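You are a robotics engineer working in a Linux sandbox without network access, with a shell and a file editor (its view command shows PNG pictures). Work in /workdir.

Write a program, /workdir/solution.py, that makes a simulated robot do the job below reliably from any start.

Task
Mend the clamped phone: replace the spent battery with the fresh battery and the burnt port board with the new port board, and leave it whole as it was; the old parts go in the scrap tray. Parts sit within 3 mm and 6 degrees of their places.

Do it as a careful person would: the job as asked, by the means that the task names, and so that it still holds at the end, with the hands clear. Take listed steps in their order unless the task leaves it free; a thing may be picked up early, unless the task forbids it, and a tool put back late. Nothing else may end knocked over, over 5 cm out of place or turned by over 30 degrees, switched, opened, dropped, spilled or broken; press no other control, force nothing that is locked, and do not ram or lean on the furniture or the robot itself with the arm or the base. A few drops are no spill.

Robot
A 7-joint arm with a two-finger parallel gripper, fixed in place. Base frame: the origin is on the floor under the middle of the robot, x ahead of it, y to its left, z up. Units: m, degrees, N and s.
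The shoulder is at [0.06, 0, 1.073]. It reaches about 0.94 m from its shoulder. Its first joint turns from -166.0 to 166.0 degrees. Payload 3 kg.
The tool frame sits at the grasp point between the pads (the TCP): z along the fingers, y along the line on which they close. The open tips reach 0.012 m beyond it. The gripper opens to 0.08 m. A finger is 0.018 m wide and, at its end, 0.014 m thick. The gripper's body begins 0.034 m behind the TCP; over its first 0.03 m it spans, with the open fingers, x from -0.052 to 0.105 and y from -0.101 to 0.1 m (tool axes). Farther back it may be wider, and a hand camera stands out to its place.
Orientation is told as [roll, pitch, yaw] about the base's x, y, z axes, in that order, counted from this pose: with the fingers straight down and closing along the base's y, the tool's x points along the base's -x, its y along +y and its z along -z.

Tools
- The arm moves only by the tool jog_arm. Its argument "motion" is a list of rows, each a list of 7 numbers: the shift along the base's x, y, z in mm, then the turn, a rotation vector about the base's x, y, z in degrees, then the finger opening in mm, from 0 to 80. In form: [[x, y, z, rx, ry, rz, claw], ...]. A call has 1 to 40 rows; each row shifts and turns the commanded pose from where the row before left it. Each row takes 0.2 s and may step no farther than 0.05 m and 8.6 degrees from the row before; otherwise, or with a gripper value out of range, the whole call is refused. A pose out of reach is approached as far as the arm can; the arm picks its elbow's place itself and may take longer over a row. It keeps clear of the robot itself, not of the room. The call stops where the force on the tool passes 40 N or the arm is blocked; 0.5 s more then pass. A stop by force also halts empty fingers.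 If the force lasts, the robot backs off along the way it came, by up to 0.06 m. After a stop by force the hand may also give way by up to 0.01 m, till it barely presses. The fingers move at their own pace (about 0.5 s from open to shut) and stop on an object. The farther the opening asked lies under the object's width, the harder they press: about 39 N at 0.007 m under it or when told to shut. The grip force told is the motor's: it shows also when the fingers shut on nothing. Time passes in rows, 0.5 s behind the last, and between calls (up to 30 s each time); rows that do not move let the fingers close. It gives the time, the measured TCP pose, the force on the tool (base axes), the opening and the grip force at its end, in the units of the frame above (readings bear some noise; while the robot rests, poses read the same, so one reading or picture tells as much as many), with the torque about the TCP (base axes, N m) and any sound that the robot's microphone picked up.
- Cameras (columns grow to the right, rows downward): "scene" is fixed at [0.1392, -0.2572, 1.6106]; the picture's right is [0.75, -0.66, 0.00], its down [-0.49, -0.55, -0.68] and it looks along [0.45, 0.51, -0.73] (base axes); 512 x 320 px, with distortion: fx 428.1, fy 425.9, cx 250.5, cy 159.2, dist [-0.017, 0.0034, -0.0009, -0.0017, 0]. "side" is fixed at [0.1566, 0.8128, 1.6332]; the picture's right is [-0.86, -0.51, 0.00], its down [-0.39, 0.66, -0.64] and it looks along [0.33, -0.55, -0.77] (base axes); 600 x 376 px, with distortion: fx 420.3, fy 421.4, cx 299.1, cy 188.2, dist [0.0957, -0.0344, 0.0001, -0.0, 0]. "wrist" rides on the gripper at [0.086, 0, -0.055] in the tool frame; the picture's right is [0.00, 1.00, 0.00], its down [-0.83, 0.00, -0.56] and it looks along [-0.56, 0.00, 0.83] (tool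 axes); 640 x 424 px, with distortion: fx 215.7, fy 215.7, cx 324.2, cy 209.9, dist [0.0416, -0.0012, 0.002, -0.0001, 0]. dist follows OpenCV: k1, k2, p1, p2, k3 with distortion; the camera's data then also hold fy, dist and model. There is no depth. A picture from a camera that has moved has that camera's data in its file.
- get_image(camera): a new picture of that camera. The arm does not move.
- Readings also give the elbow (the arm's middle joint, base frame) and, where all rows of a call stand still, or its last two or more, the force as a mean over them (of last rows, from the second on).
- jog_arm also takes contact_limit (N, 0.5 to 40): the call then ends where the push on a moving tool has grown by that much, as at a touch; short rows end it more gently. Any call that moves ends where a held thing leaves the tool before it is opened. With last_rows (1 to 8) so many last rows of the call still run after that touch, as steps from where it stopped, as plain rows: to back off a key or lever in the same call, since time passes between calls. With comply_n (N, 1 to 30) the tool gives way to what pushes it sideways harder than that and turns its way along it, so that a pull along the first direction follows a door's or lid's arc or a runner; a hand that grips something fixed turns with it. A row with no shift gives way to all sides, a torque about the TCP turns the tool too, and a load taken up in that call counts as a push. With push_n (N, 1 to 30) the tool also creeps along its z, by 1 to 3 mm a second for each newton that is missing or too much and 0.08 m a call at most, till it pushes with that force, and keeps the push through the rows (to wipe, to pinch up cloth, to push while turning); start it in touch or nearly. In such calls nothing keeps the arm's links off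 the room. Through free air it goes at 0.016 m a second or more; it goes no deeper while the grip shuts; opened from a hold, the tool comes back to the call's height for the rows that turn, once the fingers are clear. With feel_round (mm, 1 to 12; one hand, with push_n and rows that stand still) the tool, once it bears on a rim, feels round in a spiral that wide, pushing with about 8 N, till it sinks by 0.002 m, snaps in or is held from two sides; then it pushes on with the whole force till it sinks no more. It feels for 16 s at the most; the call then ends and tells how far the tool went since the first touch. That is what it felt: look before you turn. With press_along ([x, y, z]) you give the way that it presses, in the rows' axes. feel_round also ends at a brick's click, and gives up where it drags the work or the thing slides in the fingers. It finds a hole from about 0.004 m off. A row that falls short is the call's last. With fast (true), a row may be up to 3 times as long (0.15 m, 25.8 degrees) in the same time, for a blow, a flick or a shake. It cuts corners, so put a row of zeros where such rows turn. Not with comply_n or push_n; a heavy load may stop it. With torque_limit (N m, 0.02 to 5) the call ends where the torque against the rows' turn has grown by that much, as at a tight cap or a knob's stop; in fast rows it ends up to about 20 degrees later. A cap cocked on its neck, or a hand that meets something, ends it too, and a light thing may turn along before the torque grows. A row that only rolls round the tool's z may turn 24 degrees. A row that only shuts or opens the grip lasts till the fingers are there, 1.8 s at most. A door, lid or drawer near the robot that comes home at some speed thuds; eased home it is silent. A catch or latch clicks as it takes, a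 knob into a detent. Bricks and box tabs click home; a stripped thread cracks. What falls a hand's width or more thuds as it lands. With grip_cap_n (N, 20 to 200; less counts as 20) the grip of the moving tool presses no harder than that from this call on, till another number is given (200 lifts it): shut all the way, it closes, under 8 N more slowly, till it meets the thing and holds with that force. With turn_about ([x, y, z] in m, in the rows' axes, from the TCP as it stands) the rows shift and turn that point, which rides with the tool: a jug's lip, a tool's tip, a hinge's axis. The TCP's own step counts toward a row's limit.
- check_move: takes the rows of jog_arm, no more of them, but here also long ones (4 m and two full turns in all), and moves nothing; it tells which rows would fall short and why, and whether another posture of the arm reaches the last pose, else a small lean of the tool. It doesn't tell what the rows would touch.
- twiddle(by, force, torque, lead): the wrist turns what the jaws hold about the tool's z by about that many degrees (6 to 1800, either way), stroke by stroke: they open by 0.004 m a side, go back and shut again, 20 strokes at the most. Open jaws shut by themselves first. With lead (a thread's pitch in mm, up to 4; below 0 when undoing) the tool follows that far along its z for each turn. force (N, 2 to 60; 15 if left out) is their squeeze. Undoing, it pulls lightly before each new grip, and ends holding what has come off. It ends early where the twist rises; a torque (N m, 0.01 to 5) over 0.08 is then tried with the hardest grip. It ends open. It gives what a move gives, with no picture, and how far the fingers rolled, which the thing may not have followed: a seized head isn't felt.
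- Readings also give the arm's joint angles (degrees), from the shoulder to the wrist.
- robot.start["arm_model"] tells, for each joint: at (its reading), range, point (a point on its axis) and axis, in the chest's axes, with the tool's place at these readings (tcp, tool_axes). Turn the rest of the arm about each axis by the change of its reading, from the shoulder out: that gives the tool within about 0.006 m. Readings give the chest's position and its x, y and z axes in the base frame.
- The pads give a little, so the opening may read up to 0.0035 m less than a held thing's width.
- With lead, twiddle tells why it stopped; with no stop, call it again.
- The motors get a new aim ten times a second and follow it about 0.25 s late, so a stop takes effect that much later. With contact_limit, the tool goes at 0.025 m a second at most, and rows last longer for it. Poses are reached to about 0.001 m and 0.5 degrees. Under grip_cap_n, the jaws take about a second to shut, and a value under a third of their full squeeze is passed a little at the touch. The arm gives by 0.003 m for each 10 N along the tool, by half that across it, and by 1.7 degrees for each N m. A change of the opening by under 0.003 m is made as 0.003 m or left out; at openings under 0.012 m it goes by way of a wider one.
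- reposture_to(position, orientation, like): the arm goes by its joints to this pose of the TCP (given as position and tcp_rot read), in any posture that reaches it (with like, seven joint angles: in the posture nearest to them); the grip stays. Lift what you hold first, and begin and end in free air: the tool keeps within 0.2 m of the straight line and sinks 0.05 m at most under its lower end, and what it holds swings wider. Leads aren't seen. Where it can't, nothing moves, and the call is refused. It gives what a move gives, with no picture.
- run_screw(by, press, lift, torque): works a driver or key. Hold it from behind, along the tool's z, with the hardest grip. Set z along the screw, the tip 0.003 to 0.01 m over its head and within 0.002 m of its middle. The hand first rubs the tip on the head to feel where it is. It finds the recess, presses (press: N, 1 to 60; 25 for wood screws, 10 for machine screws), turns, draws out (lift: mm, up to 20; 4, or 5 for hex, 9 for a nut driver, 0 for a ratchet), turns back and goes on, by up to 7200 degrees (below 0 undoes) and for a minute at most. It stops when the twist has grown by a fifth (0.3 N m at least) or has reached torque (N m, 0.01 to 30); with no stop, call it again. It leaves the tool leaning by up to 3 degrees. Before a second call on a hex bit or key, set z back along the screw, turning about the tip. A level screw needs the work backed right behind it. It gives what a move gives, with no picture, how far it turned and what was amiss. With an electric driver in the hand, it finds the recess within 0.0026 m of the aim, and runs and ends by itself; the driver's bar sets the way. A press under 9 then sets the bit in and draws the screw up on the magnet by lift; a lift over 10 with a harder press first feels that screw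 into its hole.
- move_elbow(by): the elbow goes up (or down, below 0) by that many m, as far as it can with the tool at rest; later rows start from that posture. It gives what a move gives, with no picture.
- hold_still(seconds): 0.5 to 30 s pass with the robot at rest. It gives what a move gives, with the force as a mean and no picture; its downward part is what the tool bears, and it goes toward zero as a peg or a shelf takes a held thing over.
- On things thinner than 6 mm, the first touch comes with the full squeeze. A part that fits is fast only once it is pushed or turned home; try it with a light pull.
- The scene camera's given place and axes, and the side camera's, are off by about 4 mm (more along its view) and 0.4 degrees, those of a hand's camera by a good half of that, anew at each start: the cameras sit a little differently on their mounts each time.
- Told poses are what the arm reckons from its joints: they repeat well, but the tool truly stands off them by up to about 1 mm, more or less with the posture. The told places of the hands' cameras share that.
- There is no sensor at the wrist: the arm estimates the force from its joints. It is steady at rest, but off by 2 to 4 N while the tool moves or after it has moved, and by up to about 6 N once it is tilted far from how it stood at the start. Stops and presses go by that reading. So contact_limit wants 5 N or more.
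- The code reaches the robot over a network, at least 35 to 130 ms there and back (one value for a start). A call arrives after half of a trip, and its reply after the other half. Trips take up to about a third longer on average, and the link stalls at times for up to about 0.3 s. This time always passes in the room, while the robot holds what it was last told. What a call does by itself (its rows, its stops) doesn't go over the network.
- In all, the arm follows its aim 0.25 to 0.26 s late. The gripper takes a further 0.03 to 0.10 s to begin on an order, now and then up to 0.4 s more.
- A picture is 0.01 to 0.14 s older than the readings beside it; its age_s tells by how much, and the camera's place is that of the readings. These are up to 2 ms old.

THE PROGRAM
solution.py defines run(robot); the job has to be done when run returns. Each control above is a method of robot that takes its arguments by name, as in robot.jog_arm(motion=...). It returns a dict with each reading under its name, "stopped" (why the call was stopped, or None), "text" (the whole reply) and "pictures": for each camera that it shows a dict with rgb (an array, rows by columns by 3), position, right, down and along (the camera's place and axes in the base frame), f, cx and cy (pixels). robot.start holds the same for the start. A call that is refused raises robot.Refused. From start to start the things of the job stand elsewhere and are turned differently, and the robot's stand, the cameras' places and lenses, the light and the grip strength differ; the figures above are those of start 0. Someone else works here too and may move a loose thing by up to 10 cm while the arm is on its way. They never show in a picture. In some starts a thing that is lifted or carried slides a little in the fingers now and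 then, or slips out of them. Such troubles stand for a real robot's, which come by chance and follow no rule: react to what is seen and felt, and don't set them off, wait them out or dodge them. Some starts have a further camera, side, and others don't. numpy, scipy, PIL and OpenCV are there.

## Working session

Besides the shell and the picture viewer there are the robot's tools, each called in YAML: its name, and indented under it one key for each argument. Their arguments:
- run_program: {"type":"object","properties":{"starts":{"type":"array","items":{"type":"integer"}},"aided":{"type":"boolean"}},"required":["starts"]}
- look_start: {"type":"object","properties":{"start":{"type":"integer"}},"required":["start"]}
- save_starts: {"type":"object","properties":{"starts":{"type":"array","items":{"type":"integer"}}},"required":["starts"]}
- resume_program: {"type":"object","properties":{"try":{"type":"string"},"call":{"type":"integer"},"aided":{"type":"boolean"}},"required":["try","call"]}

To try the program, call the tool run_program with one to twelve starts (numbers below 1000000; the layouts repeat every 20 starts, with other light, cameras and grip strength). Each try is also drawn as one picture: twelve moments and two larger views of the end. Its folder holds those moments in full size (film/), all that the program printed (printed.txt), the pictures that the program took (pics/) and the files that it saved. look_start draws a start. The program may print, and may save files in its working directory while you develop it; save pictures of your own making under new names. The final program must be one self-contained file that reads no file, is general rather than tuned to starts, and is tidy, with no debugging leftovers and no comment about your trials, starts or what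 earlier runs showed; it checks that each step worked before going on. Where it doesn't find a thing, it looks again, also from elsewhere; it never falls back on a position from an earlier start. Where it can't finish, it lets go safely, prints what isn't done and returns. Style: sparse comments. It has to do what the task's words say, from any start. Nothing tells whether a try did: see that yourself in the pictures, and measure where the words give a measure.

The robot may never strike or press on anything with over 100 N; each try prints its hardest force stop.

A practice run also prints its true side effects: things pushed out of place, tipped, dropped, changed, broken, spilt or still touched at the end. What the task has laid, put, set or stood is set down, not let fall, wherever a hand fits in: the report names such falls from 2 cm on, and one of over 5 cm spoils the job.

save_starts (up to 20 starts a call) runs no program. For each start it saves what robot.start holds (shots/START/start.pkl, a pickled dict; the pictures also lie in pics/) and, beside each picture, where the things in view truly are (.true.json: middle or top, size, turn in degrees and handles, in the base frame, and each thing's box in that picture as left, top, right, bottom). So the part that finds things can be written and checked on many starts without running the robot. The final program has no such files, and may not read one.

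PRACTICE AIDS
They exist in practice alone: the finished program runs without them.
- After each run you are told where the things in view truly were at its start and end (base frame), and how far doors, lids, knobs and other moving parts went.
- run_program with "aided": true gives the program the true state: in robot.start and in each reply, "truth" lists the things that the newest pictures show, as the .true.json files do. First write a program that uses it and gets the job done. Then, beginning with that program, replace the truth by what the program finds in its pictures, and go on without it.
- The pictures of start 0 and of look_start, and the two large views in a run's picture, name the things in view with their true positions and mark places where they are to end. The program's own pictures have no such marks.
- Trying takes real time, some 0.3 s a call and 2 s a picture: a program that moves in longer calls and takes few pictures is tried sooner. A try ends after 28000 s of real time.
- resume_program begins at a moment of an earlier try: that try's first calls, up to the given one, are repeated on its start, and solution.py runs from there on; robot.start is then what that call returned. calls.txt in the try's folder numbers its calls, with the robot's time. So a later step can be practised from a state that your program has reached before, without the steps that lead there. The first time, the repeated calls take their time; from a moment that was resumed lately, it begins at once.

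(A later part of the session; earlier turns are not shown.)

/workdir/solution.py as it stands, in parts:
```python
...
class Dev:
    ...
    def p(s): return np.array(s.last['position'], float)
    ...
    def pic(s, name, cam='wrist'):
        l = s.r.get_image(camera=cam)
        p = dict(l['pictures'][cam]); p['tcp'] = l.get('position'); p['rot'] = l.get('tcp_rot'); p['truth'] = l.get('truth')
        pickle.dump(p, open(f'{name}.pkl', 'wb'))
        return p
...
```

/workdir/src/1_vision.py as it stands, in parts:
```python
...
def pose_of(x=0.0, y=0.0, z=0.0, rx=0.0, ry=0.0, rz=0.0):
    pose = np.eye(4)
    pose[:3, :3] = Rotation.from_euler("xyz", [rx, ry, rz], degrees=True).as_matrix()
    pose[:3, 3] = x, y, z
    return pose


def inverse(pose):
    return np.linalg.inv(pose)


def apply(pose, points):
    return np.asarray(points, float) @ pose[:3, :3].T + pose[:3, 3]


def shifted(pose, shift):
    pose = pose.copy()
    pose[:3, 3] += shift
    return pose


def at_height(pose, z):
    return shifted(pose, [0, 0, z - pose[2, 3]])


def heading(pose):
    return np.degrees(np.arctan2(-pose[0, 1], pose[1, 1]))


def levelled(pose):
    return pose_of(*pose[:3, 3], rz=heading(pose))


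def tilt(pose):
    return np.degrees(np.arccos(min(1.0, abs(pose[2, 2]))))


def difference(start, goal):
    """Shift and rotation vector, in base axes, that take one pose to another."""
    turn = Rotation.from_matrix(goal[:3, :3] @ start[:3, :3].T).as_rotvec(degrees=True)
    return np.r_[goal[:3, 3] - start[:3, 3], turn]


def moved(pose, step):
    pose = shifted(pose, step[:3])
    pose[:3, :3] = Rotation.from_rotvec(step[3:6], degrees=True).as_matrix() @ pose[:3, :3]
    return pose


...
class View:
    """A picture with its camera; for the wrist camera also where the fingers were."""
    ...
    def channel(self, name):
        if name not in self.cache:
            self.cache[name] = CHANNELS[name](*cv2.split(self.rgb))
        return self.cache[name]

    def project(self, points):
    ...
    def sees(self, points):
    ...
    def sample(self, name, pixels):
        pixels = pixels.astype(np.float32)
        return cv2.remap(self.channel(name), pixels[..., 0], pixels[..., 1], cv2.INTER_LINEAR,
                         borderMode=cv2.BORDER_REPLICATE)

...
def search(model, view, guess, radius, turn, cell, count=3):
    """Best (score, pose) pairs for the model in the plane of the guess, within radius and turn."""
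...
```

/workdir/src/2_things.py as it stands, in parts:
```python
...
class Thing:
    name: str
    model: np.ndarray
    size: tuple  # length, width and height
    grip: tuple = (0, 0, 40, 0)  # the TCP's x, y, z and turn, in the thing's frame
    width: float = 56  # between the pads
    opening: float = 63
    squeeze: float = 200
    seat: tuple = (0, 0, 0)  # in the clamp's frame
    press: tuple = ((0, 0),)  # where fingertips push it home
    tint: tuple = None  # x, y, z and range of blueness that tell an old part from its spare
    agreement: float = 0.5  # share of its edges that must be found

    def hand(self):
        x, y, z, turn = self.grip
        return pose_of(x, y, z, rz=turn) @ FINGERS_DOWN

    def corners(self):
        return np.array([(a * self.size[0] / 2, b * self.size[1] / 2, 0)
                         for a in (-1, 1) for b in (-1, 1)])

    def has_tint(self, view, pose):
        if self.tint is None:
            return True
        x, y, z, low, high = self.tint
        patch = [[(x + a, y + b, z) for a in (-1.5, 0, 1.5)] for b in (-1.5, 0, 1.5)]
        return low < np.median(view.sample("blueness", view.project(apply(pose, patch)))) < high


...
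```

View /workdir/tmp/a.png

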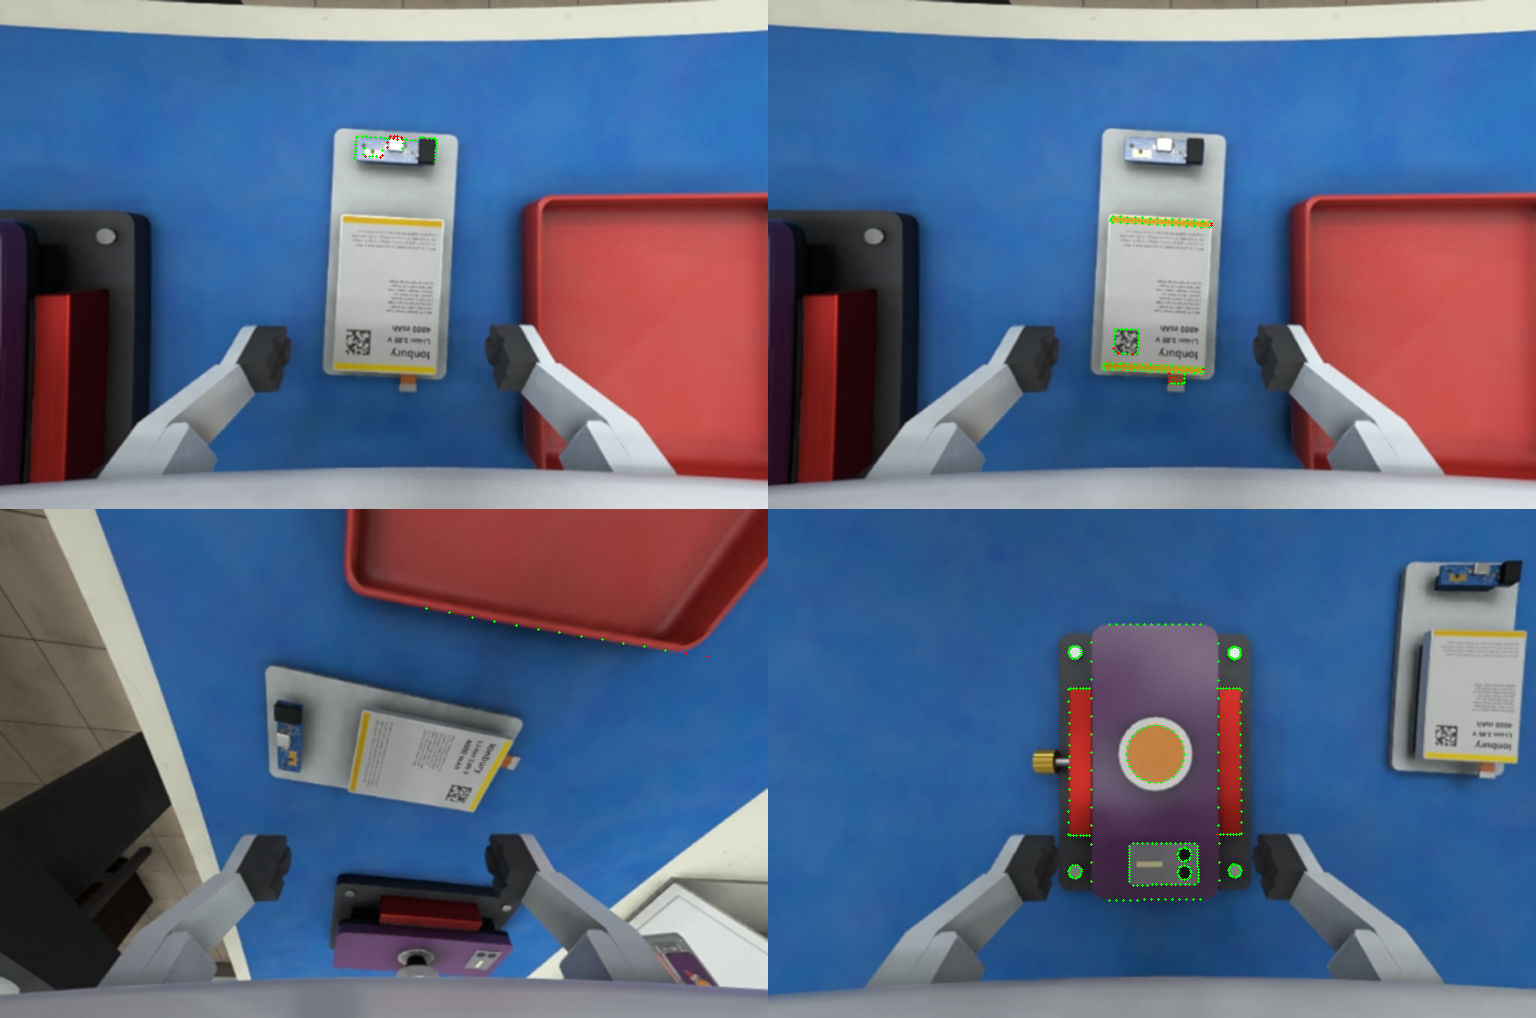

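```bash
cd /workdir; cat > src/3_arm.py <<'E'


# ---------------------------------------------------------------- the arm


class Mishap(Exception):
    """A step went wrong in a way that looking again and retrying may mend."""


class Stuck(Exception):
    """The job can't go on."""


class Arm:
    def __init__(self, robot):
        self.robot = robot
        self.mount = np.eye(4)
        self.holding = False
        self.read(robot.start)
        self.claw = min(self.width, 80.0)

    def read(self, reply):
        self.pose = pose_of(*np.array(reply["position"]) * 1000, *reply["tcp_rot"]) @ FINGERS_DOWN
        self.width = reply["width"] * 1000
        self.force = np.array(reply["ft_force"], float)
        self.heard = " ".join(line for line in reply["text"].split("\n") if line.startswith("heard"))

    def view(self):
        picture = self.robot.get_image(camera="wrist")["pictures"]["wrist"]
        return View(picture, self.mount, self.pose, self.width)

    def jog(self, steps, **options):
        """Run rows of shifts and turns; tells whether they ran to their end."""
        reply = self.robot.jog_arm(motion=[[*map(float, s), float(self.claw)] for s in steps], **options)
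        self.read(reply)
        if self.holding and (self.width < 5 or "left the tool" in str(reply["stopped"])):
            self.holding = False
            raise Mishap("the part slipped out of the fingers")
        return not reply["stopped"]

    def go(self, goal, pace=35.0, **options):
        step = difference(self.pose, goal)
        count = int(max(np.linalg.norm(step[:3]) / pace, np.linalg.norm(step[3:]) / 7)) + 1
        return all(self.jog([step / count] * min(40, count - done), **options)
                   for done in range(0, count, 40))

    def feel(self, goal, pace=5.0):
        """Go until something is touched; tells whether the way was free."""
        return self.go(goal, pace, contact_limit=6)

    def settle(self, goal):
        for _ in range(4):
            step = difference(self.pose, goal)
            if np.abs(step).max() < 0.22:
                break
            self.jog([step])

    def travel(self, goal, floor):
        """Go to a pose by way of heights no lower than floor."""
        stops = [at_height(goal, max(goal[2, 3], floor))]
        turns = [self.wrist_turn(self.pose), self.wrist_turn(goal)]
        if abs(turns[1] - turns[0]) > 120:
            half = moved(self.pose, np.r_[(stops[0] - self.pose)[:3, 3] / 2, 0, 0, (turns[1] - turns[0]) / 2])
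            stops.insert(0, at_height(half, max(half[2, 3], floor)))
        if self.pose[2, 3] < floor - 1 and np.abs(difference(self.pose, goal)[[0, 1, 5]]).max() > 2:
            stops.insert(0, at_height(self.pose, floor))
        for stop in stops:
            if not self.go(stop):
                raise Mishap("the arm was stopped on its way")
        if goal[2, 3] < floor and not self.feel(goal):
            raise Mishap("something is in the way")

    @staticmethod
    def wrist_turn(pose):
        """The hand's heading from the arm's own, unwrapped along the range of the last joint."""
        return (heading(pose) - np.degrees(np.arctan2(pose[1, 3], pose[0, 3])) + 135) % 360 - 135

    def open(self, width):
        self.holding = False
        if abs(width - self.claw) > 0.5:
            self.claw = width
            self.jog([np.zeros(6)])

    def shut(self, squeeze=200):
        self.claw = 0.0
        self.jog([np.zeros(6)] * 2, grip_cap_n=squeeze)

    def push(self, limit):
        """Push straight down until a snap or the limit, then take the load off; tells if it snapped."""
        start, rest = self.pose, self.force[2]
        inward = np.array([60.0, 0.0]) - start[:2, 3]
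        inward /= np.linalg.norm(inward)
        sent, load, snapped = np.zeros(6), 0.0, False
        while load < limit and sent[2] > -26 and not snapped:
            step = np.array([0, 0, -1.0 if load < 2 else -1.5, 0, 0, 0])
            # Under load the arm yields outwards; before that it may drift off the line.
            step[:2] = 0.2 * inward if load >= 2 else 0.6 * (start - self.pose)[:2, 3]
            if not self.jog([step]):
                return "snap" in self.heard
            sent += step
            load, snapped = self.force[2] - rest, "snap" in self.heard
        self.jog([difference(start, self.pose) - sent])
        return (snapped or "snap" in self.heard) and "pop" not in self.heard
E
cat > src/4_job.py <<'E'


# ---------------------------------------------------------------- the job

TRIES = 6
CARRY = 43  # a carried part's underside, over the mat
CLEAR = 84  # the empty hand's TCP, over the mat
PARKING = {COVER: (0, -295), SPEAKER: (-55, -205), SHIELD: (45, -205), FLEX: (0, -135)}
IN_TRAY = {OLD_BATTERY: pose_of(-8, 14, 4), OLD_PORT: pose_of(-8, -38, 4, rz=-90)}
REPLACES = {NEW_BATTERY: OLD_BATTERY, NEW_PORT: OLD_PORT}


def recognise(thing, view, guess, radius, turn, cell, spread, heights=(0,)):
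    """The pose near the guess that best explains the view, or None."""
    best, found = 0.0, None
    for height in heights:
        for score, pose in search(thing.model, view, shifted(guess, [0, 0, height]), radius, turn, cell):
            pose, agreement, _ = fit(thing.model, [view], pose, spread)
            merit = agreement + score - abs(heading(inverse(guess) @ pose)) / 2000
            if agreement > thing.agreement and merit > best and thing.has_tint(view, pose):
                best, found = merit, pose
    return found


def purple_spots(view):
    """Rough places of the purple patches in a view, were each the back cover; largest first."""
    mask = view.channel("purple") > 0.25 * view.rgb[..., 1] + 8
    mask = cv2.morphologyEx(mask.astype(np.uint8), cv2.MORPH_CLOSE, np.ones((3, 3)))
    _, _, stats, middles = cv2.connectedComponentsWithStats(mask)
    spots = []
    for k in 1 + np.argsort(-stats[1:, cv2.CC_STAT_AREA])[:2]:
        ray = view.pose[:3, :3] @ np.r_[(middles[k] - view.centre) / view.focal, 1]
        area = stats[k, cv2.CC_STAT_AREA]
        if area > 40 and ray[2] < -0.1:
            spots.append(view.pose[:3, 3] + ray * view.focal[0] * np.sqrt(9500 * -ray[2] / area))
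    return spots


class Job:
    def __init__(self, robot):
        self.robot, self.arm = robot, Arm(robot)
        self.clamp = None
        self.last = {}  # where each thing was last seen
        self.seats = {}  # how each part looked in its seat: from above, and from the grip

    def height(self, over_mat):
        return self.clamp[2, 3] + over_mat

    def look(self, frame, x, z, **turn):
        """A view from the TCP at x and z in the frame, with the hand turned about its origin."""
        self.arm.travel(frame @ pose_of(**turn) @ pose_of(x, 0, z) @ FINGERS_DOWN,
                        frame[2, 3] + z if self.clamp is None else self.height(CLEAR))
        return self.arm.view()

    def find_phone(self):
        high = max(self.arm.pose[2, 3], 1020.0)
        pictures = self.robot.start["pictures"]
        hints = [spot for name in ("scene", "side", "wrist") if name in pictures
                 for spot in purple_spots(View(pictures[name]))]
        hints += [apply(pose_of(rz=bearing), [600, 0, high - 250]) for bearing in (0, 45, -45, 90, -90)]
        for hint in hints:
            if not 300 < np.hypot(*hint[:2]) < 1050:
                continue
            frame = pose_of(*hint[:2] * min(1, 750 / np.hypot(*hint[:2])), high,
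                            rz=np.degrees(np.arctan2(hint[1], hint[0])))
            view = self.look(frame, -50, 0)
            for spot in purple_spots(view):
                sight = (spot - view.pose[:3, 3]) / (spot[2] - view.pose[2, 3])
                poses = [recognise(PHONE, view, pose_of(*(spot + sight * dz - [0, 0, 35])), 45, 180, 3.5,
                                   (8, 8, 20, 0.5, 0.5, 5)) for dz in range(-60, 61, 20)]
                fits = [fit(PHONE.model, [view], p, (8, 8, 20, 0.5, 0.5, 5)) for p in poses if p is not None]
                if fits and max(f[1] for f in fits) > 0.65:
                    return levelled(max(fits, key=lambda f: f[1])[0])
        raise Stuck("the clamped phone wasn't found")

    def calibrate(self):
        """Fit the clamp's pose and the wrist camera's true place to views from all round."""
        self.clamp = self.find_phone()
        near = recognise(PHONE, self.look(self.clamp, 15, 125), self.clamp, 25, 8, 2,
                         (8, 8, 15, 0.5, 0.5, 5), heights=(-12, 0, 12))
        if near is None:
            raise Mishap("the phone isn't where it seemed to be")
        self.clamp = levelled(near)
        views = [self.look(self.clamp, x, z, rx=roll, rz=turn) for x, z, roll, turn in (
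            (20, 100, 0, 0), (20, 115, 25, 0), (20, 115, -25, 0), (30, 100, 0, -45),
            (30, 100, 0, 45), (40, 100, 0, 90), (40, 110, 0, 135))]
        clamp, agreement, mount = fit(PHONE.model, views, self.clamp, (5, 5, 5, 0.05, 0.05, 2),
                                      (8, 8, 6, 4, 3, 2, 2), np.eye(4))
        if agreement < 0.6:
            raise Mishap("the views of the phone don't agree")
        self.clamp, self.arm.mount = levelled(clamp), mount
        for part in (*PARKING, *IN_TRAY):
            self.last[part] = self.clamp @ pose_of(*part.seat)

    def inspect(self, thing, guess):
        """The thing's exact pose from two close views, or None if it isn't at the guess."""
        self.arm.open(max(thing.opening, 56))
        size = max(thing.size[:2])
        x, y, z, turn = thing.grip
        frame = levelled(guess) @ pose_of(x, y, 0, rz=turn)
        views = [self.look(frame, 30, max(z + 50, self.height(CLEAR) - guess[2, 3]))]
        pose = recognise(thing, views[0], guess, 22, 20, 1 + size / 160, (3, 3, 5, 3, 3, 5))
        if pose is None:
            return None
        views.append(self.look(frame, -15, max(z + 25, self.height(CLEAR) - guess[2, 3])))
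        pose, agreement, _ = fit(thing.model, views, pose, (3, 3, 5, 3, 3, 5))
        if agreement < thing.agreement:
            return None
        if tilt(pose) < 2.0:
            pose = fit(thing.model, views, levelled(pose), (3, 3, 5, 0.05, 0.05, 5), (2, 2))[0]
        return pose

    def locate(self, thing):
        """Look where the thing was last seen, then round that place, then along the bench."""
        guess = self.last.get(thing)
        pose = None if guess is None else self.inspect(thing, guess)
        home = np.zeros(3) if guess is None else apply(inverse(self.clamp), guess[:3, 3])
        places = [(home[0], home[1])] * (guess is not None)
        places += sorted(((x, y) for y in (190, 350, 0, -170, -330) for x in (-10, -80)),
                         key=lambda p: (p[0], guess is not None and -abs(p[1] - home[1])), reverse=True)
        for x, y in places:
            if pose is not None:
                break
            self.arm.open(80)
            frame = self.clamp @ pose_of(x, y)
            view = self.look(frame, 30, 135)
            if guess is not None:
                frame = pose_of(*frame[:3, 3], rz=heading(guess))
            rough = recognise(thing, view, frame, 135, 45 if thing is TRAY else 180,
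                              1.1 + max(thing.size[:2]) / 120, (5, 5, 8, 3, 3, 5), heights=(3, 16, 29))
            pose = None if rough is None else self.inspect(thing, rough)
        if pose is None:
            raise Stuck(f"the {thing.name} wasn't found")
        self.last[thing] = pose
        return pose

    def free_spot(self, part):
        """A pose on bare mat, as near as can be to the part's parking place."""
        wanted = np.array(PARKING[part])
        self.arm.open(80)
        view = self.look(self.clamp @ pose_of(0, wanted[1]), 50, 150)
        x, y = np.meshgrid(np.arange(-200, 200, 2.0), np.arange(-200, 200, 2.0) + wanted[1])
        points = apply(self.clamp, np.stack([x, y, 0 * x], -1))
        bare = (view.sample("blueness", view.project(points)) > 0.2) & view.sees(points)
        bare = cv2.medianBlur(bare.astype(np.uint8), 3)
        room = np.ones((int(part.size[1] / 2 + 22) | 1, int(part.size[0] / 2 + 8) | 1))
        free = cv2.erode(bare, room, borderValue=0) > 0
        if not free.any():
            raise Mishap(f"there is no room for the {part.name}")
        best = np.argmin(np.where(free, np.hypot(x - wanted[0], y - wanted[1]), np.inf))
        return self.clamp @ pose_of(x.flat[best], y.flat[best])

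    def in_hand(self, part, held):
        """Measure the held part's pose; held is where it should be in the tool's frame."""
        view, guess = self.arm.view(), self.arm.pose @ held
        tilts = (2, 0.3) if part.grip[3] else (0.3, 2)
        spread = (2, 2, 2, *tilts, 3 if part is COVER else 0.5)
        pose, agreement, _ = fit(part.model, [view], guess, spread)
        if agreement < 0.8:
            pose = recognise(part, view, guess, 9, 6, 0.8, (3, 3, 3, 3, 3, 3))
        if pose is None:
            raise Mishap(f"the {part.name} doesn't show between the fingers")
        return inverse(self.arm.pose) @ pose

    def pick(self, part, squeeze):
        """Find the part, take it and lift it; returns its pose in the tool's frame."""
        pose, arm = self.locate(part), self.arm
        seated = part not in self.seats and part not in REPLACES
        grip = pose @ part.hand()
        arm.open(part.opening)
        above = grip @ pose_of(z=-(part.size[2] + 3 - part.grip[2] + TIP))
        arm.travel(above, self.height(CLEAR))
        arm.settle(above)
        again, agreement, _ = fit(part.model, [arm.view()], pose, (2, 2, 0.5, 0.2, 0.2, 1))
        if agreement < part.agreement or np.linalg.norm((again - pose)[:3, 3]) > 2:
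            raise Mishap(f"the {part.name} has moved")
        if not arm.feel(grip, pace=1):
            short = (inverse(arm.pose) @ grip)[2, 3]
            if short > part.size[2] - part.grip[2] + TIP - 1.2:
                raise Mishap(f"the fingers don't get round the {part.name}")
            grip = grip @ pose_of(z=-short - 0.3)
            arm.go(grip)
        arm.settle(grip)
        exact = fit(part.model, [arm.view()], pose, (2, 2, 2, 0.05, 0.05, 0.5))[0]
        if seated:
            self.seats[part] = pose, exact
        held = inverse(arm.pose) @ exact
        arm.shut(squeeze)
        if not -4 < arm.width - part.width < 2:
            raise Mishap(f"the {part.name} isn't well between the fingers")
        arm.holding = True
        self.pull(part)
        return self.in_hand(part, held)

    def pull(self, part):
        arm = self.arm
        goal = shifted(arm.pose, [0, 0, 9])
        for _ in range(3):
            if not arm.jog([[0, 0, 1.5, 0, 0, 0]] * (6 if arm.pose[2, 3] < goal[2, 3] - 8.9 else 3)):
                break
            if arm.pose[2, 3] > goal[2, 3] - 3:
                return
        raise Mishap(f"the {part.name} won't come up")

    def carry(self, part, held, goal):
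        """Bring the part level over the goal; returns its pose in the tool's frame."""
        hand = at_height(goal, self.height(CARRY)) @ inverse(held)
        try:
            self.arm.travel(hand, hand[2, 3])
        finally:
            self.last[part] = at_height(levelled(self.arm.pose @ held), self.height(10))
        return self.in_hand(part, held)

    def lay(self, part, held, goal):
        hand = goal @ inverse(held)
        self.last[part] = goal
        if self.arm.feel(shifted(hand, [0, 0, 3])):
            self.arm.feel(shifted(hand, [0, 0, -4]), pace=1)
        self.release(part)

    def release(self, part):
        self.arm.open(max(part.opening, self.arm.width + 4))
        self.arm.go(shifted(self.arm.pose, [0, 0, 12]), pace=4)

    def park(self, part, squeeze):
        goal = self.free_spot(part)
        self.lay(part, self.carry(part, self.pick(part, squeeze), goal), goal)

    def parked(self, part):
        pose = inverse(self.clamp) @ self.locate(part)
        return pose[2, 3] < 5 and tilt(pose) < 4 and abs(pose[1, 3]) > 90

    def scrap(self, part, squeeze):
        held = self.carry(part, self.pick(part, squeeze), self.last[TRAY] @ IN_TRAY[part])
        tray = recognise(TRAY, self.arm.view(), self.last[TRAY], 130, 45, 3, (5, 5, 0.5, 0.1, 0.1, 5))
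        if tray is not None and np.abs(difference(tray, self.last[TRAY])).max() > 3:
            self.last[TRAY] = tray
            held = self.carry(part, held, tray @ IN_TRAY[part])
        self.lay(part, held, self.last[TRAY] @ IN_TRAY[part])

    def scrapped(self, part):
        corners = apply(self.locate(part), part.corners() * (0.85, 1, 1))
        corners = apply(inverse(self.locate(TRAY)), corners)
        return np.all(np.abs(corners[:, :2]) < np.array(TRAY.size[:2]) / 2 + 2) and corners[:, 2].max() < 14

    def insert(self, part, squeeze):
        """Bring the part to its seat and push it home; tells whether it snapped in."""
        arm, seat = self.arm, self.seats[REPLACES.get(part, part)][1]
        held = self.carry(part, self.pick(part, squeeze), seat)
        self.last[part] = seat
        for over in (7, 3):
            hand = shifted(seat, [0, 0, over]) @ inverse(held)
            if not arm.feel(hand, pace=2):
                arm.go(shifted(arm.pose, [0, 0, 2]))
            arm.settle(hand)
            held = self.in_hand(part, held)
        arm.settle(shifted(seat, [0, 0, 3]) @ inverse(held))
        snapped = arm.push(8 if part is FLEX else 30)
        arm.open(part.opening)
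        snapped &= "pop" not in arm.heard
        self.release(part)
        return snapped

    def press(self, part):
        """Press the part with the shut fingertips."""
        arm = self.arm
        arm.travel(at_height(arm.pose, self.height(CLEAR)), self.height(CLEAR))
        arm.shut()
        for x, y in part.press:
            tips = self.last[part] @ pose_of(x, y, part.size[2] + TIP, rz=part.grip[3]) @ FINGERS_DOWN
            arm.travel(shifted(tips, [0, 0, 2]), tips[2, 3] + 10)
            snapped = arm.push(33)
            arm.go(shifted(arm.pose, [0, 0, 12]))
            if snapped:
                return True
        return False

    def off_seat(self, part):
        """How far the part lies beside its seat and over it, at its worst corner."""
        seat = self.seats[REPLACES.get(part, part)][0]
        errors = apply(inverse(seat) @ self.locate(part), part.corners()) - part.corners()
        return np.abs(errors[:, :2]).max(), errors[:, 2].max()

    def attempt(self, step, *arguments):
        try:
            return step(*arguments) is not False
        except Mishap as mishap:
            print(f"{mishap}; trying again")
            self.let_go()
            return False

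    def let_go(self):
        """Set down whatever is held, open the fingers and lift the hand."""
        arm = self.arm
        try:
            if arm.holding:
                arm.feel(at_height(arm.pose, self.height(TIP - 2)), pace=2)
        except Mishap as mishap:
            print(mishap)
        arm.open(min(max(arm.claw, arm.width + 6), 80))
        if self.clamp is not None and arm.pose[2, 3] < self.height(CLEAR):
            arm.go(at_height(arm.pose, self.height(CLEAR)), pace=10)

    def take_out(self, part):
        move, done = (self.park, self.parked) if part in PARKING else (self.scrap, self.scrapped)
        for _ in range(TRIES):
            self.attempt(move, part, part.squeeze)
            if self.attempt(lambda: bool(done(part))):
                return
        raise Stuck(f"the {part.name} couldn't be taken out and put aside")

    def put_in(self, part):
        def seated(snapped):
            beside, over = self.off_seat(part)
            if beside < 2 and over < 3 and not (snapped and over < 0.7):
                self.press(part)
                beside, over = self.off_seat(part)
            return bool(beside < 1.2 and over < 0.7)

        for _ in range(TRIES):
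            if self.attempt(seated, self.attempt(self.insert, part, part.squeeze)):
                return
        raise Stuck(f"the {part.name} couldn't be pushed home")

    def survey(self):
        if not any(self.attempt(self.calibrate) for _ in range(3)):
            raise Stuck("the phone couldn't be measured")
        for thing in (NEW_PORT, NEW_BATTERY, TRAY):
            self.attempt(self.locate, thing)


def run(robot):
    job = Job(robot)
    steps = [("find the things", job.survey, ())]
    steps += [(f"take out the {part.name}", job.take_out, (part,))
              for part in (COVER, SPEAKER, SHIELD, FLEX, OLD_BATTERY, OLD_PORT)]
    steps += [(f"put in the {part.name}", job.put_in, (part,))
              for part in (NEW_PORT, NEW_BATTERY, FLEX, SHIELD, SPEAKER, COVER)]
    for k, (_, step, arguments) in enumerate(steps):
        try:
            step(*arguments)
        except (Stuck, robot.Refused) as reason:
            print(f"Stopped: {reason}. Not done: {'; '.join(s[0] for s in steps[k:])}.")
            break
    else:
        print("The phone is mended.")
    job.let_go()
    job.arm.go(shifted(job.arm.pose, [0, 0, 80]))
E
cat > src/9_debug.py <<'E'


import pickle as _pk, time as _time
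np.set_printoptions(suppress=True, linewidth=200, precision=2)
_S = dict(job=None, n=0, t=0, log=open('log.txt', 'w'))
def _L(*a):
    print(f"{_S['t']:.0f}", *a, file=_S['log'], flush=True)
def _p(T):
    if T is None: return None
    j = _S['job']
    if j.clamp is not None: T = inverse(j.clamp) @ T
    return difference(np.eye(4), T).round(2)
def _tcp(): return _p(_S['job'].arm.pose @ FINGERS_DOWN)
def _wrap(cls, name, show):
    f = getattr(cls, name)
    def g(self, *a, **k):
        r = f(self, *a, **k); show(self, r, *a, **k); return r
    setattr(cls, name, g)
_jog = Arm.read
def _read(self, reply):
    _jog(self, reply); _S['t'] = reply['time_s']
    if _S['job'] and (self.heard or reply['stopped'] or _S.get('v')):
        _L('      jog', _tcp(), 'F', self.force, 'w', round(self.width, 1), self.heard, str(reply['stopped'] or '')[:70])
Arm.read = _read
_view = Arm.view
def _v(self):
    v = _view(self); _S['n'] += 1; v.n = _S['n']
    cv2.imwrite(f"v{v.n:03d}.png", v.raw[:, :, ::-1])
    _pk.dump(dict(told=v.told, pose=v.pose, tool=v.tool, opening=v.opening, focal=v.focal, centre=v.centre, dist=v.dist, clamp=_S['job'].clamp), open(f"v{v.n:03d}.pkl", 'wb'))
    return v
Arm.view = _v
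_vi = View.__init__
def _vinit(self, picture, *a, **k):
    _vi(self, picture, *a, **k); self.raw = picture['rgb']; self.n = 0
View.__init__ = _vinit
_fit = fit
def fit(model, views, pose, *a, **k):
    r = _fit(model, views, pose, *a, **k)
    _L('         fit', len(model), [v.n for v in views], _p(r[0]), round(r[1], 2))
    return r
_push = Arm.push
def _pu(self, limit):
    _S['v'] = 1; _L('   push from', _tcp()); z = self.pose[2, 3]; f0 = self.force[2]; fs = []
    rd = self.read
    def read(reply): rd(reply); fs.append(self.force[2] - f0)
    self.read = read
    try: r = _push(self, limit)
    finally: _S['v'] = 0; del self.read
    _L('   PUSH', r, 'peak', round(max(fs), 1), 'sank', round(z - self.pose[2, 3], 1)); return r
Arm.push = _pu
_wrap(Arm, 'shut', lambda s, r, *a: _L('   shut', _tcp(), round(s.width, 1)))
_wrap(Job, 'calibrate', lambda s, r: _L('CAL', difference(np.eye(4), s.clamp), difference(np.eye(4), s.arm.mount)))
_wrap(Job, 'locate', lambda s, r, t: _L('  LOC', t.name, _p(r)))
_wrap(Job, 'free_spot', lambda s, r, t: _L('  SPOT', t.name, _p(r)))
_wrap(Job, 'in_hand', lambda s, r, t, h: _L('   HAND', t.name, _p(s.arm.pose @ r), 'change', difference(np.eye(4), inverse(h) @ r)))
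_wrap(Job, 'off_seat', lambda s, r, t: _L('  OFF', t.name, np.array(r)))
_wrap(Job, 'pick', lambda s, r, t, *a: _L('  PICKED', t.name, 'seat', _p(s.seats[t][1]) if t in s.seats else None))
_wrap(Job, 'take_out', lambda s, r, t: _L('OUT', t.name))
_wrap(Job, 'put_in', lambda s, r, t: _L('IN', t.name))
_ji = Job.__init__
def _jinit(self, robot):
    _ji(self, robot); _S['job'] = self
Job.__init__ = _jinit
_mi = Mishap.__init__
def _minit(self, m): _mi(self, m); _L('MISHAP', m, _tcp())
Mishap.__init__ = _minit
E
cat > mk.sh <<'E'
#!/bin/sh
cd /workdir; cat src/[1-4]_*.py > final.py
if [ "$1" = final ]; then cp final.py solution.py; else cat final.py src/9_debug.py > solution.py; fi
python -m py_compile solution.py
E
chmod +x mk.sh; ./mk.sh
```

```text
(no output)
```

run_program:
  starts: [0]

```text
start 0: the program ran to its end; ended at 826 s after 893 calls; force stops 0; side effects: none; picture: runs/018_start0/film.png
truly, at the start (base frame, m): new port board middle [0.474, 0.408, 0.757], turned -93.0 degrees; fresh battery middle [0.558, 0.404, 0.757], turned -93.0 degrees; purple back cover middle [0.595, 0.2, 0.784], turned -90.0 degrees; scrap top [0.575, 0.552, 0.746], turned 0.0 degrees
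truly, at the end (base frame, m): new port board middle [0.526, 0.2, 0.772], turned -92.0 degrees; fresh battery middle [0.589, 0.2, 0.772], turned -90.0 degrees; purple back cover middle [0.595, 0.2, 0.784], turned -90.0 degrees; spent battery middle [0.589, 0.558, 0.749], turned -91.0 degrees; burnt port board middle [0.569, 0.504, 0.749], turned 178.0 degrees; scrap top [0.576, 0.537, 0.746], turned -1.0 degrees; spares board middle [0.531, 0.405, 0.748], turned -93.0 degrees; phone leaflet middle [0.926, 0.113, 0.873], turned -82.0 degrees; scrap tray middle [0.576, 0.537, 0.752], turned -1.0 degrees
the shield has moved; trying again
The phone is mended.
```

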